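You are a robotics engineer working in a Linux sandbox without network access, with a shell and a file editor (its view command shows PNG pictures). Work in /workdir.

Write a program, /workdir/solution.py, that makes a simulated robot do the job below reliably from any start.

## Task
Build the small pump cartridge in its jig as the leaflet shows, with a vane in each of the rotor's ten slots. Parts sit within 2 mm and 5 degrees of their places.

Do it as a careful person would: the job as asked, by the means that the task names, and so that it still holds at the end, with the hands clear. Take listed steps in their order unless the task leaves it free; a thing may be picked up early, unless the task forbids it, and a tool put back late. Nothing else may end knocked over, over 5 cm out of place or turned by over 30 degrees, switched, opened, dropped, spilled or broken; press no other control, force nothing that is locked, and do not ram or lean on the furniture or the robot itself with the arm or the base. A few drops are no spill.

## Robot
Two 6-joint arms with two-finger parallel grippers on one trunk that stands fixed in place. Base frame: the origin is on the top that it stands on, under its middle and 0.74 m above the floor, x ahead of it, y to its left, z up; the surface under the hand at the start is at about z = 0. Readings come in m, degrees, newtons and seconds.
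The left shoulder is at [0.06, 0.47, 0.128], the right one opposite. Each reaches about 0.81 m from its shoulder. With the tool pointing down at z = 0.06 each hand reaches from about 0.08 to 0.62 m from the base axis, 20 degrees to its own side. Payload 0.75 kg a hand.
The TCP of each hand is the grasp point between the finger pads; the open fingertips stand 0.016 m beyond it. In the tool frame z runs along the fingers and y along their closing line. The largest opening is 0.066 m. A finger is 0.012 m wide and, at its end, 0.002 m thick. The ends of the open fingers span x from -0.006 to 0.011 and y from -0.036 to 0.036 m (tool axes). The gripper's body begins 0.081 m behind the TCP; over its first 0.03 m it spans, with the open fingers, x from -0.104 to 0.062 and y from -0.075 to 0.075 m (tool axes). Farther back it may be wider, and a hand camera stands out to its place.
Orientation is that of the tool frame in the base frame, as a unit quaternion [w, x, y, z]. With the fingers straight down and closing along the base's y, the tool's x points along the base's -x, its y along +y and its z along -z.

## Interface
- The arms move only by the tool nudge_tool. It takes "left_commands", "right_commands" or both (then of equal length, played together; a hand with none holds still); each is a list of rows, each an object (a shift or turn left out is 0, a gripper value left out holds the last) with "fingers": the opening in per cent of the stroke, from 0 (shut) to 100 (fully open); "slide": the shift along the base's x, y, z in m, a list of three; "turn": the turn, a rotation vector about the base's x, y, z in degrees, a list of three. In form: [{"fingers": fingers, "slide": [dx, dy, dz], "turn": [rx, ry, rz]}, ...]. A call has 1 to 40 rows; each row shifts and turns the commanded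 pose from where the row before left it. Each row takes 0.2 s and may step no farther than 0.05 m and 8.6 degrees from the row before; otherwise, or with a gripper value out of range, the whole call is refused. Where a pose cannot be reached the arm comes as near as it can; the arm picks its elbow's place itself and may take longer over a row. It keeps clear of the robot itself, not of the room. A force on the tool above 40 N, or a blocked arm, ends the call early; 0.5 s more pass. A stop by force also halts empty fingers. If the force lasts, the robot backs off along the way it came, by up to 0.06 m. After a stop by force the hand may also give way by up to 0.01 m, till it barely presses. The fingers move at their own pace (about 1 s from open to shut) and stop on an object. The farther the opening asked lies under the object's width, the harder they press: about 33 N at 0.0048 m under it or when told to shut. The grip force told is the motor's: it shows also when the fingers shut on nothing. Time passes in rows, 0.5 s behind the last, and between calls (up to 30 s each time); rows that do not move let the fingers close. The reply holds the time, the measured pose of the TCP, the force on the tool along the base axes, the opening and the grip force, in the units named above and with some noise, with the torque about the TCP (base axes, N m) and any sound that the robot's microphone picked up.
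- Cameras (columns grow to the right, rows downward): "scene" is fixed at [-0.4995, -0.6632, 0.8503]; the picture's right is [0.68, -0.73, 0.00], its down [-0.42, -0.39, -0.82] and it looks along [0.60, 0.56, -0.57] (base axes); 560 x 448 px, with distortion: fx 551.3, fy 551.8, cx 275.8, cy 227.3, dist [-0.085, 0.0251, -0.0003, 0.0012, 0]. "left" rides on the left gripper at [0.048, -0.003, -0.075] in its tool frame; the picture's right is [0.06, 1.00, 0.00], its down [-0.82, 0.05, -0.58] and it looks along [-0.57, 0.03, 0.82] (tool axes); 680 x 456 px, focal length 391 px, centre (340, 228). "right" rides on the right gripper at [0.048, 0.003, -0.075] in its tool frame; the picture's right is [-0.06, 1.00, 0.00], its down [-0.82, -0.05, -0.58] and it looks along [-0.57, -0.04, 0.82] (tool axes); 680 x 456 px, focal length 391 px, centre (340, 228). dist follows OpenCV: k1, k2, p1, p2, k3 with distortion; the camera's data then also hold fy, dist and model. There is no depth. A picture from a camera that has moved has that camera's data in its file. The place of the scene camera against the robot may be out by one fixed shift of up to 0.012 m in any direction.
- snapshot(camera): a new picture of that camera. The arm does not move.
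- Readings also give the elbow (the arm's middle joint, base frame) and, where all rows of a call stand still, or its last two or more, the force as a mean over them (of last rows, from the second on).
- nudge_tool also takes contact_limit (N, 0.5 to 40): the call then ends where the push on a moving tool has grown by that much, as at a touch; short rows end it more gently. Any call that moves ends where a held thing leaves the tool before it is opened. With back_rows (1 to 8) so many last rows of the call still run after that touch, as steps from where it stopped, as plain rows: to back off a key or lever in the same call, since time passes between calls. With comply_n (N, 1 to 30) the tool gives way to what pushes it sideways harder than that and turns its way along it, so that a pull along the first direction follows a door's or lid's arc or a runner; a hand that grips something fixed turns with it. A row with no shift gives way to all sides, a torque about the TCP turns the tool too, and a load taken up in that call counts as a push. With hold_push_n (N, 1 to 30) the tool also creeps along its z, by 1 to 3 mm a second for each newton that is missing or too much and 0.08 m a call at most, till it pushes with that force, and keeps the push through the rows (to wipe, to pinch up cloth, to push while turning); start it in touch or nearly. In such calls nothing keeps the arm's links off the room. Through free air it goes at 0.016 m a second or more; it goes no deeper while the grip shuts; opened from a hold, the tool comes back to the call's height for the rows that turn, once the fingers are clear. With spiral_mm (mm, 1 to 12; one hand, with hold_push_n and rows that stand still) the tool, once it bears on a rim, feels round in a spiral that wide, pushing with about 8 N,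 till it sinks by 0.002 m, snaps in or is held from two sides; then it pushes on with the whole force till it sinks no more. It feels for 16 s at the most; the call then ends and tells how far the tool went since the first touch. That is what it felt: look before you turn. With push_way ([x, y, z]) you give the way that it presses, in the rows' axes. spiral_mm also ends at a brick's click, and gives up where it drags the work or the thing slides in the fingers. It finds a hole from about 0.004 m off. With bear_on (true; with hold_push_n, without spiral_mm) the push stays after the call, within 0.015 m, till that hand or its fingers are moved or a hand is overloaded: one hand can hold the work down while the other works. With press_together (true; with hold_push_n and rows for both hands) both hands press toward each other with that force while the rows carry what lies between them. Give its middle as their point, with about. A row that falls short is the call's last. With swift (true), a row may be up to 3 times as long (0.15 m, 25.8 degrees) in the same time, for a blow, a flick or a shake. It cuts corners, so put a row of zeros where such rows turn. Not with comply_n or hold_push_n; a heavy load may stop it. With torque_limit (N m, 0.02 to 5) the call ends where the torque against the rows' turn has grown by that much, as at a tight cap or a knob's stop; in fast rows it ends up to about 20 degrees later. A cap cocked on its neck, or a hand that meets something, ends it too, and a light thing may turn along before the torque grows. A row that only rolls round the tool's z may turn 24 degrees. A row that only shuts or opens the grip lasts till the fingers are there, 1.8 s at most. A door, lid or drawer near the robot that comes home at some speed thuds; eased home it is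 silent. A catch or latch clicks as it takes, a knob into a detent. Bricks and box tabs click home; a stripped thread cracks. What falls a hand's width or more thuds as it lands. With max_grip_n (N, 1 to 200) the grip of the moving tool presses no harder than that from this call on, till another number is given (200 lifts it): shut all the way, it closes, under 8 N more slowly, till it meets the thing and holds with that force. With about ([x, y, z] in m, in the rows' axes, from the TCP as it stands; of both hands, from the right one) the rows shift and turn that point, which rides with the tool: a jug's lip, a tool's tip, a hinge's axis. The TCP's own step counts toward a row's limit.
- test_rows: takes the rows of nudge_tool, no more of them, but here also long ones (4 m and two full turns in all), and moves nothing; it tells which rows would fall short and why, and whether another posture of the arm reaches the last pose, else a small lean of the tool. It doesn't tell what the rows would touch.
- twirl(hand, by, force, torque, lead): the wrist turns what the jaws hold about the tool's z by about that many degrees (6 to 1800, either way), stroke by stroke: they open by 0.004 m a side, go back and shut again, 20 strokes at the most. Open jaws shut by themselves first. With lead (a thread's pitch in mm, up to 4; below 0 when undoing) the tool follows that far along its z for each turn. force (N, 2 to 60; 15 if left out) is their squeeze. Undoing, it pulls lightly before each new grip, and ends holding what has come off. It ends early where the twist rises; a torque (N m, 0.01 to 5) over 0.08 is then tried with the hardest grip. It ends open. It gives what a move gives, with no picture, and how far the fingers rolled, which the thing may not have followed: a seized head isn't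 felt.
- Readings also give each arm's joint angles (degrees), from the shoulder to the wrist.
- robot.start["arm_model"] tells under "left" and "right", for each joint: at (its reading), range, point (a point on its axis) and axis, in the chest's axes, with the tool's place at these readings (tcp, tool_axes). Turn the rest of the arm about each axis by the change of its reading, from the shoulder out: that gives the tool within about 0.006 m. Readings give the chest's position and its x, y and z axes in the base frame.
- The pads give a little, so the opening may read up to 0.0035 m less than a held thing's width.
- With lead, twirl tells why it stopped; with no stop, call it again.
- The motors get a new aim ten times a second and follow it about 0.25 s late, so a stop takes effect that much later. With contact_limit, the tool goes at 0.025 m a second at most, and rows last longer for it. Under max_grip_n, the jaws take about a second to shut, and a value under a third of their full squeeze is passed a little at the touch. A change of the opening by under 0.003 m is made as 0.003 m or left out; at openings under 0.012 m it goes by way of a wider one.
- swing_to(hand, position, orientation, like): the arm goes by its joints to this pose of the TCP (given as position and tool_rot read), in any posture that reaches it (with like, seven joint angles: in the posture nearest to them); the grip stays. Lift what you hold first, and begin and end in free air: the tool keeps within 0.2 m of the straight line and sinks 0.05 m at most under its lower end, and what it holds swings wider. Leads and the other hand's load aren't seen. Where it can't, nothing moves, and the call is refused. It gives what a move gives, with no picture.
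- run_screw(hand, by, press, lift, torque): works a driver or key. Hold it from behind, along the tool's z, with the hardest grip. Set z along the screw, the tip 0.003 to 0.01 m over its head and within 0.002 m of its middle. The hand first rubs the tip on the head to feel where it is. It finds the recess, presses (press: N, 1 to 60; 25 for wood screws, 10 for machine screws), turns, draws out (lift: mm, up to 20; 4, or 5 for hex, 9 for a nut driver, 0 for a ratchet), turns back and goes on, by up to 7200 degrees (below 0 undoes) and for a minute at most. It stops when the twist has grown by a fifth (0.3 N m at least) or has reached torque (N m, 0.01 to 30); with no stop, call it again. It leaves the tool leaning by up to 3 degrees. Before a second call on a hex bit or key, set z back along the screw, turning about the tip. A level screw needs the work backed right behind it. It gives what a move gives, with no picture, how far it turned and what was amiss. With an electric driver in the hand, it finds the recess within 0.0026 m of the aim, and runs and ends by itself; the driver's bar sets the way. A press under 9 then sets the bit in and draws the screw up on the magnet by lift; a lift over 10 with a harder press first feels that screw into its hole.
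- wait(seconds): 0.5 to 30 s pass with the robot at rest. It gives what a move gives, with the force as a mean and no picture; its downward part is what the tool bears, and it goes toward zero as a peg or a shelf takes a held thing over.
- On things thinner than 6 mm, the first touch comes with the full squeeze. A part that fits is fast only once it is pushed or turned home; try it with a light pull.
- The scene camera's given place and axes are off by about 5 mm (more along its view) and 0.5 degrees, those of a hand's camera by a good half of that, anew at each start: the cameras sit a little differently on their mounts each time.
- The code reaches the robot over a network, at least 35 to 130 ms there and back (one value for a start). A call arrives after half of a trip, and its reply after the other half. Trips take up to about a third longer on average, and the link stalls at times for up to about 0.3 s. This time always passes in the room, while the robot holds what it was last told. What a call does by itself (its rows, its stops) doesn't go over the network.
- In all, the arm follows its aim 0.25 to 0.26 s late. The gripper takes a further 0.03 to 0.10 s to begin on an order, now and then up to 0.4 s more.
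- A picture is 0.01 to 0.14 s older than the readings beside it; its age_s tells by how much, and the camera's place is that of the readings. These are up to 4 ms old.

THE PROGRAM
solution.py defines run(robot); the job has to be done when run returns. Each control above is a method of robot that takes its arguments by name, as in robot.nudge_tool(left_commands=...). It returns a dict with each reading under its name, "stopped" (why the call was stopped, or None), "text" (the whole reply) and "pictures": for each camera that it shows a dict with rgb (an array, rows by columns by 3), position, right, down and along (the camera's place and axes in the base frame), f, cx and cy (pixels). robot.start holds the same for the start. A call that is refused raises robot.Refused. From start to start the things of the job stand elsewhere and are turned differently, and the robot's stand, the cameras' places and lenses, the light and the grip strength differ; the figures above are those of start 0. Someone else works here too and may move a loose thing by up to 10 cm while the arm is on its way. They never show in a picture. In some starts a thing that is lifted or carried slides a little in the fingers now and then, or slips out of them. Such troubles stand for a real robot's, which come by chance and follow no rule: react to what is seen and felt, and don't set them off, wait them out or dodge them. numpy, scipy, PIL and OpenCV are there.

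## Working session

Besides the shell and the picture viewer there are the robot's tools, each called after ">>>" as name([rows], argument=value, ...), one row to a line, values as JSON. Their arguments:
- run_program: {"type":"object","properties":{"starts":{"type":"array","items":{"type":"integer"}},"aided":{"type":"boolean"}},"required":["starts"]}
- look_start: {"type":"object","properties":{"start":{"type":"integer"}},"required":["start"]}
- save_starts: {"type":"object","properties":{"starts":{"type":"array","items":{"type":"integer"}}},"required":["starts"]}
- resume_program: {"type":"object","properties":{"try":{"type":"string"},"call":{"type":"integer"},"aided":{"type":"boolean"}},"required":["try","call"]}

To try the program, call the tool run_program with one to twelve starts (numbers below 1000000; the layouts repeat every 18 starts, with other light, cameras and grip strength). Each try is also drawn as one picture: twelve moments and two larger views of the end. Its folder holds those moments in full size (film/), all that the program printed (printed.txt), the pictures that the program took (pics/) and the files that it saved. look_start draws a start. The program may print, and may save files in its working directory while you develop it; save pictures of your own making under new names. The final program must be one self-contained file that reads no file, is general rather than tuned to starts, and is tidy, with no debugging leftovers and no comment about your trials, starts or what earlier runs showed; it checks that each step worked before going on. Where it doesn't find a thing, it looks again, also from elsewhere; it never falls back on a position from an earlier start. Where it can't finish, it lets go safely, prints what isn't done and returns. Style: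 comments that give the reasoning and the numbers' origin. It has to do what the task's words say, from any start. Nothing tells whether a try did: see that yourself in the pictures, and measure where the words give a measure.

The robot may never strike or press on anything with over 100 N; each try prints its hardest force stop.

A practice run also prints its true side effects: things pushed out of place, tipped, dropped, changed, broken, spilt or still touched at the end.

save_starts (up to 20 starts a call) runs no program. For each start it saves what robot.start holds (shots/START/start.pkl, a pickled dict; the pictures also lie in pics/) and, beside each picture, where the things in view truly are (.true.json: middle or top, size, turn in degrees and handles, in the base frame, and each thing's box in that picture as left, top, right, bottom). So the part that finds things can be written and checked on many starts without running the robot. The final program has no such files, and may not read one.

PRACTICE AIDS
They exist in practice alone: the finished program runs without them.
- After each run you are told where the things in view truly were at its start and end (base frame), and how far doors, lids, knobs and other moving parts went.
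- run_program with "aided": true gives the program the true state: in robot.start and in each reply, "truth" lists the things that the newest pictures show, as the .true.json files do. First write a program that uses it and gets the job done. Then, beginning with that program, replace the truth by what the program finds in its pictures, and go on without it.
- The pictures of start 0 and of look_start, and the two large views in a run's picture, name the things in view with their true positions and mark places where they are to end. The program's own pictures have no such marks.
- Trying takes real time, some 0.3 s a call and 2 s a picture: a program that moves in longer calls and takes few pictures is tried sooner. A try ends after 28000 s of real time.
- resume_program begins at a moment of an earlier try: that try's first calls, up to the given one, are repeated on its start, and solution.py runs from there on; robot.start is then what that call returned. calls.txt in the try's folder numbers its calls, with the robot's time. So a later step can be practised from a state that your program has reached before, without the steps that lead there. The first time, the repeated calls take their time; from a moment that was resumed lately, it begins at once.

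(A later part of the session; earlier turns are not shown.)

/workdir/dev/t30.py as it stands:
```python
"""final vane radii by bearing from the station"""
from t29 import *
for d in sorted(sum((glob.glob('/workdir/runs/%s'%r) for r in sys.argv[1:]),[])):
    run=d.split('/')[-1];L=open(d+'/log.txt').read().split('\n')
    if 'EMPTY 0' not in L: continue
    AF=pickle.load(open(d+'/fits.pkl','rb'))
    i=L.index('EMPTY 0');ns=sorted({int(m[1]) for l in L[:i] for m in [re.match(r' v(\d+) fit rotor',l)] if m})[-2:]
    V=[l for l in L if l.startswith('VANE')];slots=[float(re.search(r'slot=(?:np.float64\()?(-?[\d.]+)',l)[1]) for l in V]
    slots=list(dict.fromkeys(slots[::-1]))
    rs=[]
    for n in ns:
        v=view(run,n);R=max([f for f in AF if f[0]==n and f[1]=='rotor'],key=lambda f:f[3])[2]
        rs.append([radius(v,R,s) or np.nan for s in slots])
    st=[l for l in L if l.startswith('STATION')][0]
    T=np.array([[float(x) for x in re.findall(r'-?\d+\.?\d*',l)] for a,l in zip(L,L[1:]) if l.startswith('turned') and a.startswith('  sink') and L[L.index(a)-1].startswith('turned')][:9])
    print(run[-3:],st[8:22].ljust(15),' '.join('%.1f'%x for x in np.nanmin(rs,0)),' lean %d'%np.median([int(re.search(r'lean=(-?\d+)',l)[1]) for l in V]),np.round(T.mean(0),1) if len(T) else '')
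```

>>> run_program(starts=[187,185,192,193,194,195,196,197,198,199,200,209])

```text
start 187: the program ran to its end; ended at 1051 s after 637 calls; force stops 0; side effects: none; picture: runs/052_start187/film.png
truly, at the start (base frame, m): slotted rotor middle [0.146, 0.233, 0.017], turned 161.0 degrees; small cam ring middle [0.365, 0.338, 0.017], turned 65.0 degrees; inlet cover middle [0.388, 0.067, 0.014], turned 162.0 degrees; box of nitrile gloves middle [0.62, -0.38, 0.033], turned -98.0 degrees; lid middle [0.62, 0.71, 0.153], turned -80.0 degrees; outlet plate middle [0.27, 0.15, 0.041], turned -90.0 degrees; penetrating oil can middle [0.62, 0.71, 0.081], turned -80.0 degrees; leaflet middle [0.56, 0.144, 0.133], turned -90.0 degrees
truly, at the end (base frame, m): small cam ring middle [0.27, 0.15, 0.049], turned 90.0 degrees; inlet cover middle [0.27, 0.15, 0.08], turned -90.0 degrees; outlet plate middle [0.27, 0.15, 0.041], turned -90.0 degrees; leaflet middle [0.56, 0.144, 0.133], turned -90.0 degrees; box of nitrile gloves middle [0.62, -0.38, 0.033], turned -98.0 degrees; vane block middle [0.138, 0.036, 0.008], turned -115.0 degrees

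start 185: the program ran to its end; ended at 1176 s after 674 calls; force stops 0; side effects: none; picture: runs/052_start185/film.png
truly, at the start (base frame, m): slotted rotor middle [0.04, 0.198, 0.017], turned -147.0 degrees; small cam ring middle [0.302, 0.461, 0.017], turned -63.0 degrees; inlet cover middle [0.293, 0.291, 0.014], turned 155.0 degrees; small vane middle [0.205, -0.033, 0.021], turned 23.0 degrees; small vane middle [0.216, -0.06, 0.021], turned 23.0 degrees; small vane middle [0.228, -0.088, 0.021], turned 23.0 degrees; small vane middle [0.24, -0.116, 0.021], turned 23.0 degrees; small vane middle [0.251, -0.143, 0.021], turned 23.0 degrees; small vane middle [0.24, -0.018, 0.021], turned 23.0 degrees; small vane middle [0.251, -0.045, 0.021], turned 23.0 degrees; small vane middle [0.263, -0.073, 0.021], turned 23.0 degrees; small vane middle [0.275, -0.101, 0.021], turned 23.0 degrees; small vane middle [0.286, -0.128, 0.021], turned 23.0 degrees; outlet plate middle [0.27, 0.15, 0.041], turned -90.0 degrees; vane block middle [0.245, -0.08, 0.008], turned -67.0 degrees; leaflet middle [0.535, 0.079, 0.133], turned -71.0 degrees
truly, at the end (base frame, m): small cam ring middle [0.27, 0.15, 0.049], turned -90.0 degrees; inlet cover middle [0.27, 0.15, 0.08], turned 90.0 degrees; outlet plate middle [0.27, 0.15, 0.041], turned -90.0 degrees; vane block middle [0.248, -0.085, 0.008], turned -66.0 degrees; box of nitrile gloves middle [0.62, -0.38, 0.033], turned -98.0 degrees; leaflet middle [0.535, 0.079, 0.133], turned -71.0 degrees

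start 192: the program ran to its end; ended at 1043 s after 638 calls; force stops 0; side effects: none; picture: runs/052_start192/film.png
truly, at the start (base frame, m): slotted rotor middle [0.263, 0.272, 0.017], turned 156.0 degrees; small cam ring middle [0.093, 0.148, 0.017], turned 167.0 degrees; inlet cover middle [0.387, 0.082, 0.014], turned -99.0 degrees; outlet plate middle [0.27, 0.15, 0.041], turned -90.0 degrees; vane block middle [0.242, -0.086, 0.008], turned -121.0 degrees; leaflet middle [0.584, 0.142, 0.133], turned -84.0 degrees; box of nitrile gloves middle [0.62, -0.38, 0.033], turned -98.0 degrees
truly, at the end (base frame, m): small cam ring middle [0.27, 0.149, 0.049], turned 91.0 degrees; inlet cover middle [0.27, 0.15, 0.08], turned -89.0 degrees; outlet plate middle [0.27, 0.15, 0.041], turned -89.0 degrees; vane block middle [0.241, -0.088, 0.008], turned -121.0 degrees; box of nitrile gloves middle [0.62, -0.38, 0.033], turned -98.0 degrees; leaflet middle [0.584, 0.142, 0.133], turned -84.0 degrees

start 193: the program ran to its end; ended at 994 s after 575 calls; force stops 0; side effects: none; picture: runs/052_start193/film.png
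truly, at the start (base frame, m): slotted rotor middle [0.091, 0.081, 0.017], turned -116.0 degrees; small cam ring middle [0.251, 0.24, 0.017], turned 156.0 degrees; inlet cover middle [0.457, 0.316, 0.014], turned -124.0 degrees; small vane middle [0.241, -0.174, 0.021], turned -1.0 degrees; small vane middle [0.28, -0.115, 0.021], turned -1.0 degrees; small vane middle [0.28, -0.145, 0.021], turned -1.0 degrees; outlet plate middle [0.27, 0.05, 0.041], turned -90.0 degrees; leaflet middle [0.496, -0.128, 0.133], turned -97.0 degrees; vane block middle [0.26, -0.174, 0.008], turned -91.0 degrees; box of nitrile gloves middle [0.62, -0.48, 0.033], turned -98.0 degrees
truly, at the end (base frame, m): small cam ring middle [0.27, 0.05, 0.049], turned 90.0 degrees; inlet cover middle [0.27, 0.05, 0.08], turned 90.0 degrees; vane block middle [0.262, -0.172, 0.008], turned -91.0 degrees; leaflet middle [0.496, -0.128, 0.133], turned -97.0 degrees; outlet plate middle [0.27, 0.05, 0.041], turned -90.0 degrees; lid middle [0.62, 0.61, 0.153], turned -80.0 degrees; box of nitrile gloves middle [0.62, -0.48, 0.033], turned -98.0 degrees

start 194: the program ran to its end; ended at 998 s after 580 calls; force stops 0; side effects: none; picture: runs/052_start194/film.png
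truly, at the start (base frame, m): slotted rotor middle [0.348, 0.165, 0.017], turned -52.0 degrees; small cam ring middle [0.33, 0.306, 0.017], turned -48.0 degrees; inlet cover middle [0.05, 0.153, 0.014], turned 161.0 degrees; vane block middle [0.231, -0.116, 0.008], turned -105.0 degrees; outlet plate middle [0.22, 0.1, 0.041], turned -90.0 degrees; leaflet middle [0.554, 0.048, 0.133], turned -91.0 degrees; box of nitrile gloves middle [0.57, -0.43, 0.033], turned -98.0 degrees
truly, at the end (base frame, m): small cam ring middle [0.22, 0.1, 0.049], turned -90.0 degrees; inlet cover middle [0.22, 0.1, 0.08], turned -90.0 degrees; vane block middle [0.231, -0.118, 0.008], turned -106.0 degrees; outlet plate middle [0.22, 0.1, 0.041], turned -90.0 degrees; box of nitrile gloves middle [0.57, -0.43, 0.033], turned -98.0 degrees; lid middle [0.57, 0.66, 0.153], turned -80.0 degrees

start 195: the program ran to its end; ended at 974 s after 574 calls; force stops 0; side effects: none; picture: runs/052_start195/film.png
truly, at the start (base frame, m): slotted rotor middle [0.128, 0.049, 0.017], turned 19.0 degrees; small cam ring middle [0.226, 0.189, 0.017], turned 147.0 degrees; inlet cover middle [0.414, 0.302, 0.014], turned -167.0 degrees; small vane middle [0.315, -0.076, 0.021], turned 19.0 degrees; small vane middle [0.325, -0.104, 0.021], turned 19.0 degrees; small vane middle [0.335, -0.133, 0.021], turned 19.0 degrees; small vane middle [0.345, -0.161, 0.021], turned 19.0 degrees; small vane middle [0.355, -0.189, 0.021], turned 19.0 degrees; small vane middle [0.351, -0.063, 0.021], turned 19.0 degrees; small vane middle [0.361, -0.092, 0.021], turned 19.0 degrees; small vane middle [0.371, -0.12, 0.021], turned 19.0 degrees; small vane middle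 [0.381, -0.148, 0.021], turned 19.0 degrees; small vane middle [0.391, -0.177, 0.021], turned 19.0 degrees; outlet plate middle [0.27, 0.05, 0.041], turned -90.0 degrees; vane block middle [0.353, -0.126, 0.008], turned -71.0 degrees; leaflet middle [0.548, -0.064, 0.133], turned -91.0 degrees
truly, at the end (base frame, m): small cam ring middle [0.27, 0.05, 0.049], turned 90.0 degrees; inlet cover middle [0.27, 0.05, 0.08], turned 90.0 degrees; vane block middle [0.354, -0.128, 0.008], turned -70.0 degrees; outlet plate middle [0.27, 0.05, 0.041], turned -90.0 degrees; box of nitrile gloves middle [0.62, -0.48, 0.033], turned -98.0 degrees; lid middle [0.62, 0.61, 0.153], turned -80.0 degrees

start 196: the program ran to its end; ended at 1005 s after 599 calls; force stops 0; side effects: none; picture: runs/052_start196/film.png
truly, at the start (base frame, m): slotted rotor middle [0.309, 0.013, 0.017], turned 10.0 degrees; small cam ring middle [0.293, 0.378, 0.017], turned -160.0 degrees; inlet cover middle [0.26, 0.134, 0.014], turned -101.0 degrees; small vane middle [0.054, -0.092, 0.021], turned 6.0 degrees; small vane middle [0.057, -0.122, 0.021], turned 6.0 degrees; small vane middle [0.06, -0.152, 0.021], turned 6.0 degrees; small vane middle [0.063, -0.182, 0.021], turned 6.0 degrees; small vane middle [0.067, -0.211, 0.021], turned 6.0 degrees; small vane middle [0.092, -0.088, 0.021], turned 6.0 degrees; small vane middle [0.095, -0.118, 0.021], turned 6.0 degrees; small vane middle [0.098, -0.148, 0.021], turned 6.0 degrees; small vane middle [0.101, -0.178, 0.021], turned 6.0 degrees; small vane middle [0.104, -0.207, 0.021], turned 6.0 degrees; lid middle [0.52, 0.56, 0.153], turned -80.0 degrees; penetrating oil can middle [0.52, 0.56, 0.081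], turned -80.0 degrees; box of nitrile gloves middle [0.52, -0.53, 0.033], turned -98.0 degrees
truly, at the end (base frame, m): small cam ring middle [0.17, 0.0, 0.049], turned 90.0 degrees; inlet cover middle [0.17, 0.0, 0.08], turned -90.0 degrees; lid middle [0.52, 0.56, 0.153], turned -80.0 degrees; box of nitrile gloves middle [0.52, -0.53, 0.033], turned -98.0 degrees; penetrating oil can middle [0.52, 0.56, 0.081], turned -80.0 degrees; vane block middle [0.078, -0.148, 0.008], turned -84.0 degrees; leaflet middle [0.484, -0.061, 0.133], turned -90.0 degrees

start 197: the program ran to its end; ended at 994 s after 577 calls; force stops 0; side effects: none; picture: runs/052_start197/film.png
truly, at the start (base frame, m): slotted rotor middle [0.197, 0.288, 0.017], turned 168.0 degrees; small cam ring middle [0.127, 0.077, 0.017], turned 71.0 degrees; inlet cover middle [0.368, 0.197, 0.014], turned -119.0 degrees; small vane middle [0.174, -0.081, 0.021], turned 12.0 degrees; small vane middle [0.181, -0.11, 0.021], turned 12.0 degrees; small vane middle [0.187, -0.139, 0.021], turned 12.0 degrees; small vane middle [0.193, -0.169, 0.021], turned 12.0 degrees; small vane middle [0.199, -0.198, 0.021], turned 12.0 degrees; small vane middle [0.212, -0.073, 0.021], turned 12.0 degrees; small vane middle [0.218, -0.102, 0.021], turned 12.0 degrees; small vane middle [0.224, -0.132, 0.021], turned 12.0 degrees; small vane middle [0.23, -0.161, 0.021], turned 12.0 degrees; small vane middle [0.236, -0.19, 0.021], turned 12.0 degrees; outlet plate middle [0.27, 0.05, 0.041], turned -90.0 degrees; vane block middle [0.205, -0.136, 0.008], turned -78.0 degrees; leaflet middle [0.551, -0.022, 0.133], turned -87.0 degrees
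truly, at the end (base frame, m): small cam ring middle [0.27, 0.05, 0.049], turned 89.0 degrees; inlet cover middle [0.27, 0.05, 0.08], turned 89.0 degrees; vane block middle [0.205, -0.138, 0.008], turned -78.0 degrees; outlet plate middle [0.27, 0.05, 0.041], turned -91.0 degrees; box of nitrile gloves middle [0.62, -0.48, 0.033], turned -98.0 degrees; lid middle [0.62, 0.61, 0.153], turned -80.0 degrees

start 198: the program ran to its end; ended at 976 s after 565 calls; force stops 0; side effects: none; picture: runs/052_start198/film.png
truly, at the start (base frame, m): slotted rotor middle [0.333, 0.179, 0.017], turned 109.0 degrees; small cam ring middle [0.122, 0.123, 0.017], turned 135.0 degrees; inlet cover middle [0.39, 0.047, 0.014], turned 22.0 degrees; outlet plate middle [0.27, 0.05, 0.041], turned -90.0 degrees; leaflet middle [0.573, 0.087, 0.133], turned -91.0 degrees; vane block middle [0.193, -0.118, 0.008], turned -71.0 degrees; box of nitrile gloves middle [0.62, -0.48, 0.033], turned -98.0 degrees
truly, at the end (base frame, m): small cam ring middle [0.27, 0.05, 0.049], turned -91.0 degrees; inlet cover middle [0.27, 0.05, 0.08], turned -91.0 degrees; vane block middle [0.197, -0.115, 0.008], turned -71.0 degrees; outlet plate middle [0.27, 0.05, 0.041], turned -91.0 degrees; box of nitrile gloves middle [0.62, -0.48, 0.033], turned -98.0 degrees; lid middle [0.62, 0.61, 0.153], turned -80.0 degrees

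start 199: the program ran to its end; ended at 981 s after 550 calls; force stops 0; side effects: none; picture: runs/052_start199/film.png
truly, at the start (base frame, m): slotted rotor middle [0.461, 0.345, 0.017], turned -161.0 degrees; small cam ring middle [0.206, 0.384, 0.017], turned 45.0 degrees; inlet cover middle [0.397, 0.178, 0.014], turned 62.0 degrees; small vane middle [0.114, 0.05, 0.021], turned -4.0 degrees; small vane middle [0.112, 0.02, 0.021], turned -4.0 degrees; small vane middle [0.11, -0.01, 0.021], turned -4.0 degrees; small vane middle [0.108, -0.04, 0.021], turned -4.0 degrees; small vane middle [0.105, -0.07, 0.021], turned -4.0 degrees; small vane middle [0.152, 0.047, 0.021], turned -4.0 degrees; small vane middle [0.15, 0.017, 0.021], turned -4.0 degrees; small vane middle [0.148, -0.013, 0.021], turned -4.0 degrees; small vane middle [0.146, -0.043, 0.021], turned -4.0 degrees; small vane middle [0.143, -0.073, 0.021], turned -4.0 degrees; outlet plate middle [0.27, 0.05, 0.041], turned -90.0 degrees; vane block middle [0.129, -0.011, 0.008], turned -94.0 degrees; leaflet middle [0.605, -0.026, 0.133], turned -91.0 degrees
truly, at the end (base frame, m): small cam ring middle [0.27, 0.05, 0.049], turned 90.0 degrees; inlet cover middle [0.27, 0.05, 0.08], turned 90.0 degrees; outlet plate middle [0.27, 0.05, 0.041], turned -90.0 degrees; box of nitrile gloves middle [0.62, -0.48, 0.033], turned -98.0 degrees; lid middle [0.62, 0.61, 0.153], turned -80.0 degrees

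start 200: the program ran to its end; ended at 1093 s after 647 calls; force stops 0; side effects: none; picture: runs/052_start200/film.png
truly, at the start (base frame, m): slotted rotor middle [0.063, 0.178, 0.017], turned 92.0 degrees; small cam ring middle [0.438, 0.478, 0.017], turned 107.0 degrees; inlet cover middle [0.279, 0.34, 0.014], turned -89.0 degrees; small vane middle [0.29, 0.046, 0.021], turned -1.0 degrees; small vane middle [0.289, 0.016, 0.021], turned -1.0 degrees; small vane middle [0.328, 0.045, 0.021], turned -1.0 degrees; small vane middle [0.327, 0.015, 0.021], turned -1.0 degrees; small vane middle [0.327, -0.015, 0.021], turned -1.0 degrees; small vane middle [0.326, -0.045, 0.021], turned -1.0 degrees; small vane middle [0.325, -0.075, 0.021], turned -1.0 degrees; vane block middle [0.308, -0.015, 0.008], turned -91.0 degrees; outlet plate middle [0.27, 0.15, 0.041], turned -90.0 degrees; leaflet middle [0.525, 0.127, 0.133], turned -105.0 degrees
truly, at the end (base frame, m): small cam ring middle [0.27, 0.15, 0.049], turned 90.0 degrees; inlet cover middle [0.27, 0.15, 0.08], turned -90.0 degrees; outlet plate middle [0.27, 0.15, 0.041], turned -90.0 degrees; leaflet middle [0.525, 0.127, 0.133], turned -105.0 degrees; box of nitrile gloves middle [0.62, -0.38, 0.033], turned -98.0 degrees

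start 209: the program ran to its end; ended at 1113 s after 647 calls; force stops 0; side effects: none; picture: runs/052_start209/film.png
truly, at the start (base frame, m): slotted rotor middle [0.195, 0.345, 0.017], turned -82.0 degrees; small cam ring middle [0.302, 0.509, 0.017], turned 72.0 degrees; inlet cover middle [0.417, 0.143, 0.014], turned 173.0 degrees; small vane middle [0.218, 0.016, 0.021], turned -3.0 degrees; small vane middle [0.216, -0.014, 0.021], turned -3.0 degrees; small vane middle [0.252, -0.046, 0.021], turned -3.0 degrees; vane block middle [0.235, -0.015, 0.008], turned -93.0 degrees; outlet plate middle [0.27, 0.15, 0.041], turned -90.0 degrees; leaflet middle [0.586, 0.065, 0.133], turned -89.0 degrees
truly, at the end (base frame, m): small cam ring middle [0.27, 0.15, 0.049], turned -90.0 degrees; inlet cover middle [0.27, 0.15, 0.08], turned -90.0 degrees; outlet plate middle [0.27, 0.15, 0.041], turned -90.0 degrees; box of nitrile gloves middle [0.62, -0.38, 0.033], turned -98.0 degrees; vane block middle [0.233, -0.005, 0.008], turned -91.0 degrees
```

```bash
cd /workdir; cp -r src old/src_052; ls; cat dev/sum.sh; cat dev/build.sh; sh dev/sum.sh 052 | cut -c1-220 | head -80
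```

```text
dev
old
pics
runs
shots
solution.py
src
start0
#!/bin/sh
for d in /workdir/runs/$1_start*; do echo "== $(basename $d) $(grep -c '!!' $d/log.txt) stops, $(grep -c '^VANE' $d/log.txt) picks, $(grep -c '  entry' $d/log.txt) entries"; grep -h 'left the tool\|^DROP\|^TRUTH\|EMPTY\|^Not done\|^TRIM\|^SQUARE\|^RESCUE\|^CLEAR\|^The \|^A vane\|DONE\|Trouble\|Slip\|Error\|Stopped\|STATION' $d/log.txt | grep -v 'raise ' | cut -c1-150 | uniq -c | cut -c6-; done
#!/bin/sh
# build.sh            -> final program;  build.sh dev [extra.py] -> with the harness
cd /workdir
if [ "$1" = dev ]; then shift; cat src/*.py dev/harness.py "$@" > solution.py; else cat src/*.py | grep -v '#D$' > solution.py; fi
python3 -c "compile(open('solution.py').read(),'s','exec')"
== 052_start185 1 stops, 10 picks, 20 entries
 1 The ring: it is no longer where it was.
 1 EMPTY 10
 1 STATION right (-110, 1, array([45.21, 44.61, 44.12, 43.78, 46.46, 42.44, 44.47, 46.91, 50.17, 80.68]))
 1 EMPTY 1
 1 STATION right (-100, 1, array([22.32, 22.03, 21.93, 25.42, 33.23, 23.1 , 27.36, 32.13, 48.93, 87.11]))
 1 TRIM 1.9
 1 EMPTY 0
 1 SQUARE 0.2
 1 The pump cartridge is built.
 1 DONE time 1174.3 81.311945433
== 052_start187 0 stops, 11 picks, 14 entries
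 1 EMPTY 10
 1 STATION left (90, 1, array([ 33.63,  27.22,  23.39,  22.49,  23.96,  28.66,  21.51,  40.07,  44.13, 154.26]))
 1 The vanes: the block is no longer where it was.
 1 EMPTY 10
 1 STATION right (-100, 1, array([21.89, 22.5 , 23.2 , 24.  , 38.78, 22.01, 22.62, 23.31, 24.12, 81.33]))
 1 EMPTY 1
 1 STATION right (-100, 1, array([23.68, 24.23, 24.86, 30.8 , 36.64, 23.85, 24.45, 25.12, 29.69, 54.24]))
 1 TRIM -3.2
 1 TRIM 6.6
 1 TRIM -7.7
 1 EMPTY 0
 1 SQUARE 0.4
 1 The pump cartridge is built.
 1 DONE time 1049.5 97.731887975
== 052_start192 0 stops, 10 picks, 16 entries
 1 EMPTY 10
 1 STATION right (-100, 1, array([47.99, 47.15, 46.26, 45.31, 44.32, 47.93, 47.09, 46.2 , 45.24, 44.3 ]))
 1 TRIM 4.6
 1 TRIM 2.1
 1 TRIM -3.0
 1 EMPTY 0
 1 SQUARE -0.7
 1 The pump cartridge is built.
 1 DONE time 1041.5 72.18799102
== 052_start193 0 stops, 10 picks, 13 entries
 1 EMPTY 10
 1 STATION right (-90, 1, array([19.15, 19.34, 19.84, 20.4 , 21.01, 20.12, 20.27, 20.49, 20.98, 21.6 ]))
 1 TRIM 0.1
 1 EMPTY 0
 1 SQUARE 0.1
 1 The pump cartridge is built.
 1 DONE time 992.4 64.027623664
== 052_start194 0 stops, 10 picks, 13 entries
 1 EMPTY 10
 1 STATION right (-90, 1, array([38.19, 37.38, 36.54, 35.63, 34.74, 35.1 , 34.79, 34.4 , 33.95, 33.41]))
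 1 TRIM 0.7
 1 EMPTY 0
 1 The cover: it is no longer where it was.
 1 SQUARE -0.3
 1 The pump cartridge is built.
 1 DONE time 995.6 64.515457032
== 052_start195 0 stops, 10 picks, 13 entries
 1 EMPTY 10
 1 STATION right (-90, 1, array([19.94, 20.16, 20.33, 20.52, 20.68, 27.58, 23.13, 19.62, 19.95, 20.53]))
 1 TRIM 2.6
 1 TRIM -1.2
 1 EMPTY 0
 1 SQUARE 0.5
 1 The pump cartridge is built.
 1 DONE time 971.9 56.696528491
== 052_start196 0 stops, 10 picks, 16 entries
 1 EMPTY 10
 1 STATION right (-90, 1, array([25.25, 24.71, 24.18, 33.31, 40.68, 24.63, 24.16, 23.62, 23.18, 53.06]))
 1 TRIM -0.8
 1 EMPTY 0
 1 SQUARE -0.2
 1 The pump cartridge is built.
 1 DONE time 1003.6 72.768959857
== 052_start197 0 stops, 10 picks, 14 entries
 1 EMPTY 10
 1 STATION right (-90, 1, array([23.13, 25.4 , 26.55, 26.83, 27.19, 21.5 , 22.05, 23.92, 26.08, 28.19]))
 1 TRIM -0.1
 1 EMPTY 0
 1 SQUARE 0.7
 1 The pump cartridge is built.
 1 DONE time 991.9 59.410487654
== 052_start198 0 stops, 10 picks, 13 entries
 1 EMPTY 10
```

```bash
cd /workdir; sh dev/sum.sh 052 | cut -c1-220 | tail -n +80; cd dev; python3 t30.py '052_*' 2>&1 | cut -c1-200 | tail -30; python3 t31.py '052_*' 2>&1 | cut -c1-200 | tail -30; python3 t27.py 52 2>&1 | cut -c1-200 | tail -20; grep -h '!!' ../runs/052_start185/log.txt | cut -c1-250
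```

```text
 1 EMPTY 10
 1 STATION right (-90, 1, array([15.47, 15.1 , 14.9 , 14.81, 14.83, 14.79, 14.31, 14.06, 14.05, 14.25]))
 1 TRIM 2.7
 1 TRIM -0.3
 1 EMPTY 0
 1 SQUARE 0.8
 1 The pump cartridge is built.
 1 DONE time 973.9 65.406491002
== 052_start199 0 stops, 10 picks, 13 entries
 1 The rotor: it is no longer where it was.
 1 EMPTY 10
 1 STATION right (-90, 1, array([20.18, 21.57, 24.48, 37.88, 56.5 , 16.77, 18.79, 23.22, 28.21, 35.  ]))
 1 TRIM 2.5
 1 TRIM 1.7
 1 EMPTY 0
 1 SQUARE 0.2
 1 The pump cartridge is built.
 1 DONE time 979.4 64.840212291
== 052_start200 0 stops, 10 picks, 16 entries
 1 EMPTY 10
 1 STATION left (90, 1, array([   inf,  44.95,  31.66,  27.27,  23.79, 112.68,  41.16,  31.79,  29.45,  27.17]))
 1 EMPTY 2
 1 STATION left (90, 1, array([   inf,  45.17,  31.34,  27.24,  23.72, 112.01,  40.98,  31.96,  29.4 ,  27.13]))
 2 TRIM 3.0
 1 TRIM -1.1
 1 EMPTY 0
 1 SQUARE 0.8
 1 The pump cartridge is built.
 1 DONE time 1091.6 83.490733483
== 052_start209 0 stops, 10 picks, 16 entries
 1 EMPTY 10
 1 STATION left (90, 1, array([109.18,  38.37,  28.43,  25.21,  23.51, 120.35,  35.88,  25.85,  23.32,  22.4 ]))
 1 EMPTY 2
 1 STATION left (90, 1, array([72.69, 28.04, 22.91, 22.78, 30.98, 82.75, 31.65, 25.72, 22.82, 24.56]))
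 1 TRIM 2.6
 1 TRIM 1.6
 1 EMPTY 0
 1 SQUARE 0.5
 1 The pump cartridge is built.
 1 DONE time 1111.4 80.718979881
/workdir/dev/t30.py:16: RuntimeWarning: All-NaN axis encountered
  print(run[-3:],st[8:22].ljust(15),' '.join('%.1f'%x for x in np.nanmin(rs,0)),' lean %d'%np.median([int(re.search(r'lean=(-?\d+)',l)[1]) for l in V]),np.round(T.mean(0),1) if len(T) else '')
185 right (-110, 1  26.4 28.3 26.6 26.4 26.5 26.8 26.7 26.4 26.4 26.5  lean -34 [  0.7   0.9   0.4   1.2   0.   -0.2  -8.4 -17.2  -0.2]
187 left (90, 1, a  27.1 nan 27.0 26.2 26.7 27.3 27.3 26.7 26.5 27.2  lean -41 [  0.6  -0.   -0.8   1.1   0.1  -0.4  -5.7 -12.6   1.2]
192 right (-100, 1  28.7 27.8 26.5 27.6 26.5 26.4 26.3 26.1 26.7 27.1  lean -41 [  1.3   0.3  -1.5   1.1  -0.3  -0.1  -7.6 -12.9   0.8]
193 right (-90, 1,  26.3 26.2 26.4 26.9 27.0 27.1 26.4 26.3 26.9 26.3  lean -22 [ 0.3 -0.4 -0.5  1.  -0.3 -0.5 -4.2 -8.4  0.6]
194 right (-90, 1,  26.6 26.0 26.7 26.5 26.2 25.8 26.5 27.2 26.6 26.1  lean -22 [  0.6  -0.1  -0.7   1.   -0.1  -0.3  -4.7 -13.1  -0.4]
195 right (-90, 1,  26.1 26.5 26.4 26.5 26.9 26.4 26.5 26.6 26.6 26.1  lean -15 [ -0.1  -0.2  -0.9   0.9  -0.2  -0.4  -5.1 -11.   -0.2]
196 right (-90, 1,  26.2 25.5 26.5 26.7 27.2 26.9 26.9 26.5 26.8 27.3  lean -41 [ 1.  -0.5 -1.5  1.  -0.6 -0.3 -1.3 -7.4  1.3]
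197 right (-90, 1,  25.7 25.8 26.3 26.8 27.4 26.7 26.6 26.0 26.8 26.4  lean -22 [  0.2  -0.3  -1.1   1.   -0.2  -0.4  -5.4 -10.5   0.2]
198 right (-90, 1,  26.4 26.9 26.3 26.7 27.2 27.1 26.2 26.3 26.8 26.6  lean -22 [  0.4  -0.4  -0.4   1.   -0.4  -0.4  -6.1 -10.7   0.1]
199 right (-90, 1,  26.2 26.4 26.4 26.7 26.7 26.9 26.6 26.6 26.7 26.8  lean -25 [  0.5  -0.   -1.    1.   -0.3  -0.4  -5.4 -10.5   0.5]
200 left (90, 1, a  26.7 27.0 26.8 27.1 27.2 26.7 26.1 26.1 26.7 27.3  lean -22 [ 0.4  2.1 -0.5  1.4  1.   0.1 -5.1 10.6  2.1]
209 left (90, 1, a  26.0 27.1 26.8 26.9 26.8 26.4 25.7 26.5 26.8 26.3  lean -8 [ 0.4  1.1 -0.7  1.2  0.5 -0.1 -4.4  9.4  1.1]
196 nan 26.7 25.8 nan nan 26.0 nan nan nan 26.3
197 26.4 25.6 25.6 nan 27.3 26.0 25.9 27.4 nan 25.8
198 27.2 27.5 26.9 nan 27.8 25.5 27.0 25.7 nan 26.3
199 26.4 25.5 25.9 nan 26.5 nan 26.4 26.6 nan 26.3
200 26.2 27.3 nan 27.1 28.3 27.1 27.7 nan 28.6 27.2
209 26.6 26.8 25.8 27.8 27.7 28.5 25.7 nan 27.8 25.8
94 mean 26.64 sd 0.91 >27.5: 16 >28: 7
[[ 27.3  34.6 -34.   -1.4   2.5   4.6   0.9  -0.3   0.1  -7.2 -13.4  -2.3   1.6  -1.1   3.5   0.7  -0.8  -0.1  -8.8 -18.2  -0.1]
 [ 27.5  26.1 -41.    0.3   1.4   0.3   0.6  -0.1   0.3  -7.5 -11.    0.5   0.4   0.    0.1   0.8  -0.   -0.3  -6.7 -14.8   1.5]
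 [ 30.1  37.3 -41.    0.6  -0.4  -1.6   1.   -0.2  -0.   -7.9 -14.6   0.6   0.9  -1.4  -1.5   1.1  -0.3  -0.4  -2.3  -8.5   2. ]
 [ 29.1  37.  -47.    0.8   0.2  -0.3   0.6  -0.3  -0.2  -8.2 -12.6   0.9   1.2   0.1  -0.4   0.9  -0.6  -0.4  -7.2 -11.6   1.1]
 [ 27.7  41.4 -47.    1.2   1.6  -1.5   1.1  -0.    0.   -8.3 -11.9   2.6   1.2   1.3  -1.8   1.4   0.1  -0.4  -7.7 -12.8   2.7]
 [ 27.4  38.8 -41.   -0.3   1.4  -0.8   1.   -0.1   0.1  -8.4 -12.8   0.3   1.8   0.5  -1.9   1.4   0.   -0.1  -8.  -14.    0.6]
 [ 27.4  37.7 -47.    0.1   0.3   0.5   0.7  -0.4   0.1  -7.7 -12.   -0.1   1.3  -0.2   0.3   1.   -0.6  -0.4  -5.4 -12.4   1.6]
 [ 28.4  12.7 -34.   -0.    4.7  -3.2   0.7  -0.    0.4  -5.8 -11.6   2.8   0.5   3.2  -4.9   0.7   0.4  -0.   -7.4 -14.6   3.2]
 [ 28.2  32.7 -22.    0.8   0.7  -0.5   0.5  -0.5   0.1  -6.8 -10.4  -0.9   1.4   0.6  -0.4   0.8  -0.5  -0.2  -6.7 -10.2  -0.4]
 [ 27.3  36.6 -22.    0.8   1.4  -0.7   1.3  -0.6  -0.1  -6.  -12.   -0.3   1.    0.8  -0.7   1.2  -0.5  -0.2  -4.8 -11.5  -0.9]
 [ 27.7  37.2 -15.   -1.4   1.6  -1.3   1.   -0.2  -0.2  -7.  -11.6   0.1  -1.    0.1  -1.8   0.9  -0.2  -0.2  -6.  -13.7  -0.6]
 [ 27.3  36.9 -22.   -0.6   0.4   0.1   0.7  -0.4   0.3  -7.1 -10.2  -0.1  -0.1  -0.4  -0.6   0.9   0.1  -0.6  -6.6 -12.1   0.3]
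 [ 27.4  37.4 -22.   -1.4   0.3  -1.1   1.   -0.4  -0.3  -8.3 -10.2  -1.   -1.2   0.2  -1.2   1.3  -0.4  -0.4  -3.8  -8.7   0.7]
 [ 27.5  38.5 -22.    0.3   0.4   0.2   1.1  -0.6  -0.1  -6.3 -10.   -1.    0.5  -0.    0.    1.1  -0.6  -0.3  -6.9 -10.9   0.9]
 [ 27.8  36.6 -22.   -1.1   0.9  -0.1   1.   -0.2   0.1  -6.6  -9.4  -0.7  -0.8  -0.1  -0.2   1.1  -0.2  -0.3  -5.5 -11.2   0.2]
 [ 27.3  38.7 -22.   -1.6   2.8  -0.1   1.3   0.5   0.2   3.2  -4.4  -1.5   1.1   2.3  -0.9   1.5   0.6   0.2  -6.4  13.    3.5]
 [ 28.3  37.8 -15.   -2.4   4.3   0.4   1.2   0.8   0.3   4.1  -4.2  -1.3  -1.4   3.8  -0.8   1.7   1.8   0.1  -4.5   9.5   3.1]
 [ 27.7  39.  -22.   -0.6   3.1   1.6   1.1   0.6   0.1   2.2  -0.9   0.4   1.    2.6  -0.2   1.5   0.8   0.3  -4.   11.    2.7]
 [ 28.6  38.2  -8.   -3.1   2.8  -0.2   1.    1.    0.3   3.   -1.5  -0.4  -0.5   2.   -1.5   1.1   1.6  -0.3  -4.9  11.1   0.5]
 [ 27.8  38.7 -22.   -0.7   2.2   1.    1.2   0.2  -0.1   4.   -4.3   0.4   0.2   1.9  -2.    1.1   0.5   0.2  -5.8  11.5   2.6]
 [ 27.7  37.3 -22.    0.1   2.2   0.8   1.4  -0.1  -0.1   3.2  -2.3   1.6   0.1   2.3  -0.9   1.3   0.1   0.2  -4.   11.8   2.8]
 [ 28.5  37.5   0.   -1.6   1.9  -0.3   0.7   0.1   0.    4.9  -5.7  -1.5   0.7   0.8  -1.3   0.9   0.8   0.3  -3.4   6.5   0.9]
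 [ 27.8  37.1 -22.   -2.    2.9   0.8   1.3   0.3   0.7   3.9  -3.9  -0.1   0.9   1.   -0.7   1.1   0.6  -0.1  -4.5   9.7   2.7]]
052_start185 16:1.1 34:1.8 33:1.0 33:1.3 35:-0.0 36:0.4 34:-1.1 37:-2.1 37:0.5 18:-1.8 final -2.1
052_start187 26:1.0 37:9.9 33:0.4 34:-2.7 38:1.1 33:-0.8 36:-1.5 37:-1.9 37:-1.9 10:-1.4 final -0.2
052_start192 27:-3.0 39:-2.9 38:0.6 36:-2.2 40:-1.2 37:-5.9 41:-3.0 38:-3.0 37:-2.7 12:2.8 final 2.5
052_start193 35:-1.1 36:-1.6 37:-1.5 36:-1.9 37:3.0 32:-2.4 38:-1.3 36:-1.0 35:-2.7 39:-2.2 final 0.0
052_start194 36:-0.2 35:0.2 34:-2.0 36:-1.1 34:-1.1 36:-1.7 37:-2.6 38:-0.9 34:-2.3 37:-1.9 final -0.7
052_start195 35:-1.6 37:-2.1 37:-0.3 36:-1.4 35:-0.2 34:-0.8 37:-1.3 37:-0.2 35:-2.5 37:1.5 final 2.7
052_start196 35:0.3 36:-1.7 37:3.1 32:-1.8 38:-0.8 36:3.3 32:-3.6 39:-1.0 37:-1.6 37:3.4 final 2.9
052_start197 35:-1.0 36:-1.3 36:-1.8 36:-1.2 36:0.2 35:-1.8 37:-2.0 37:-2.3 37:-1.0 36:-1.0 final 0.1
052_start198 35:-2.1 38:-1.7 38:-1.7 38:-0.8 36:-1.2 37:-0.6 37:-2.3 38:-0.9 36:-2.7 38:0.9 final 1.8
052_start199 36:-1.7 37:-0.9 35:-2.2 38:-2.0 38:-1.4 38:-2.1 38:-3.9 40:-1.6 36:-2.0 37:-2.1 final -0.4
052_start200 36:-3.0 38:-2.4 38:-1.7 37:-2.5 37:-3.4 39:-3.5 39:-3.7 39:-1.6 38:-3.3 38:1.6 final 2.6
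052_start209 37:-1.5 37:-0.6 36:-2.2 38:-1.2 37:-1.5 37:-2.6 39:-1.1 37:0.2 37:-1.0 36:-0.8 final -0.9
small 4 mean 0.17 sd 1.89 [1.6 2.5 2.8]
big 116 mean -1.17 sd 1.83 [1.6 3.  5.6]
 !! t768.7 right row 22 (row 22: joint 5 at its end (1 is at the shoulder); short by 0.004 m and 3.0 degrees) {} (285.4 -53.6 160.0)
```

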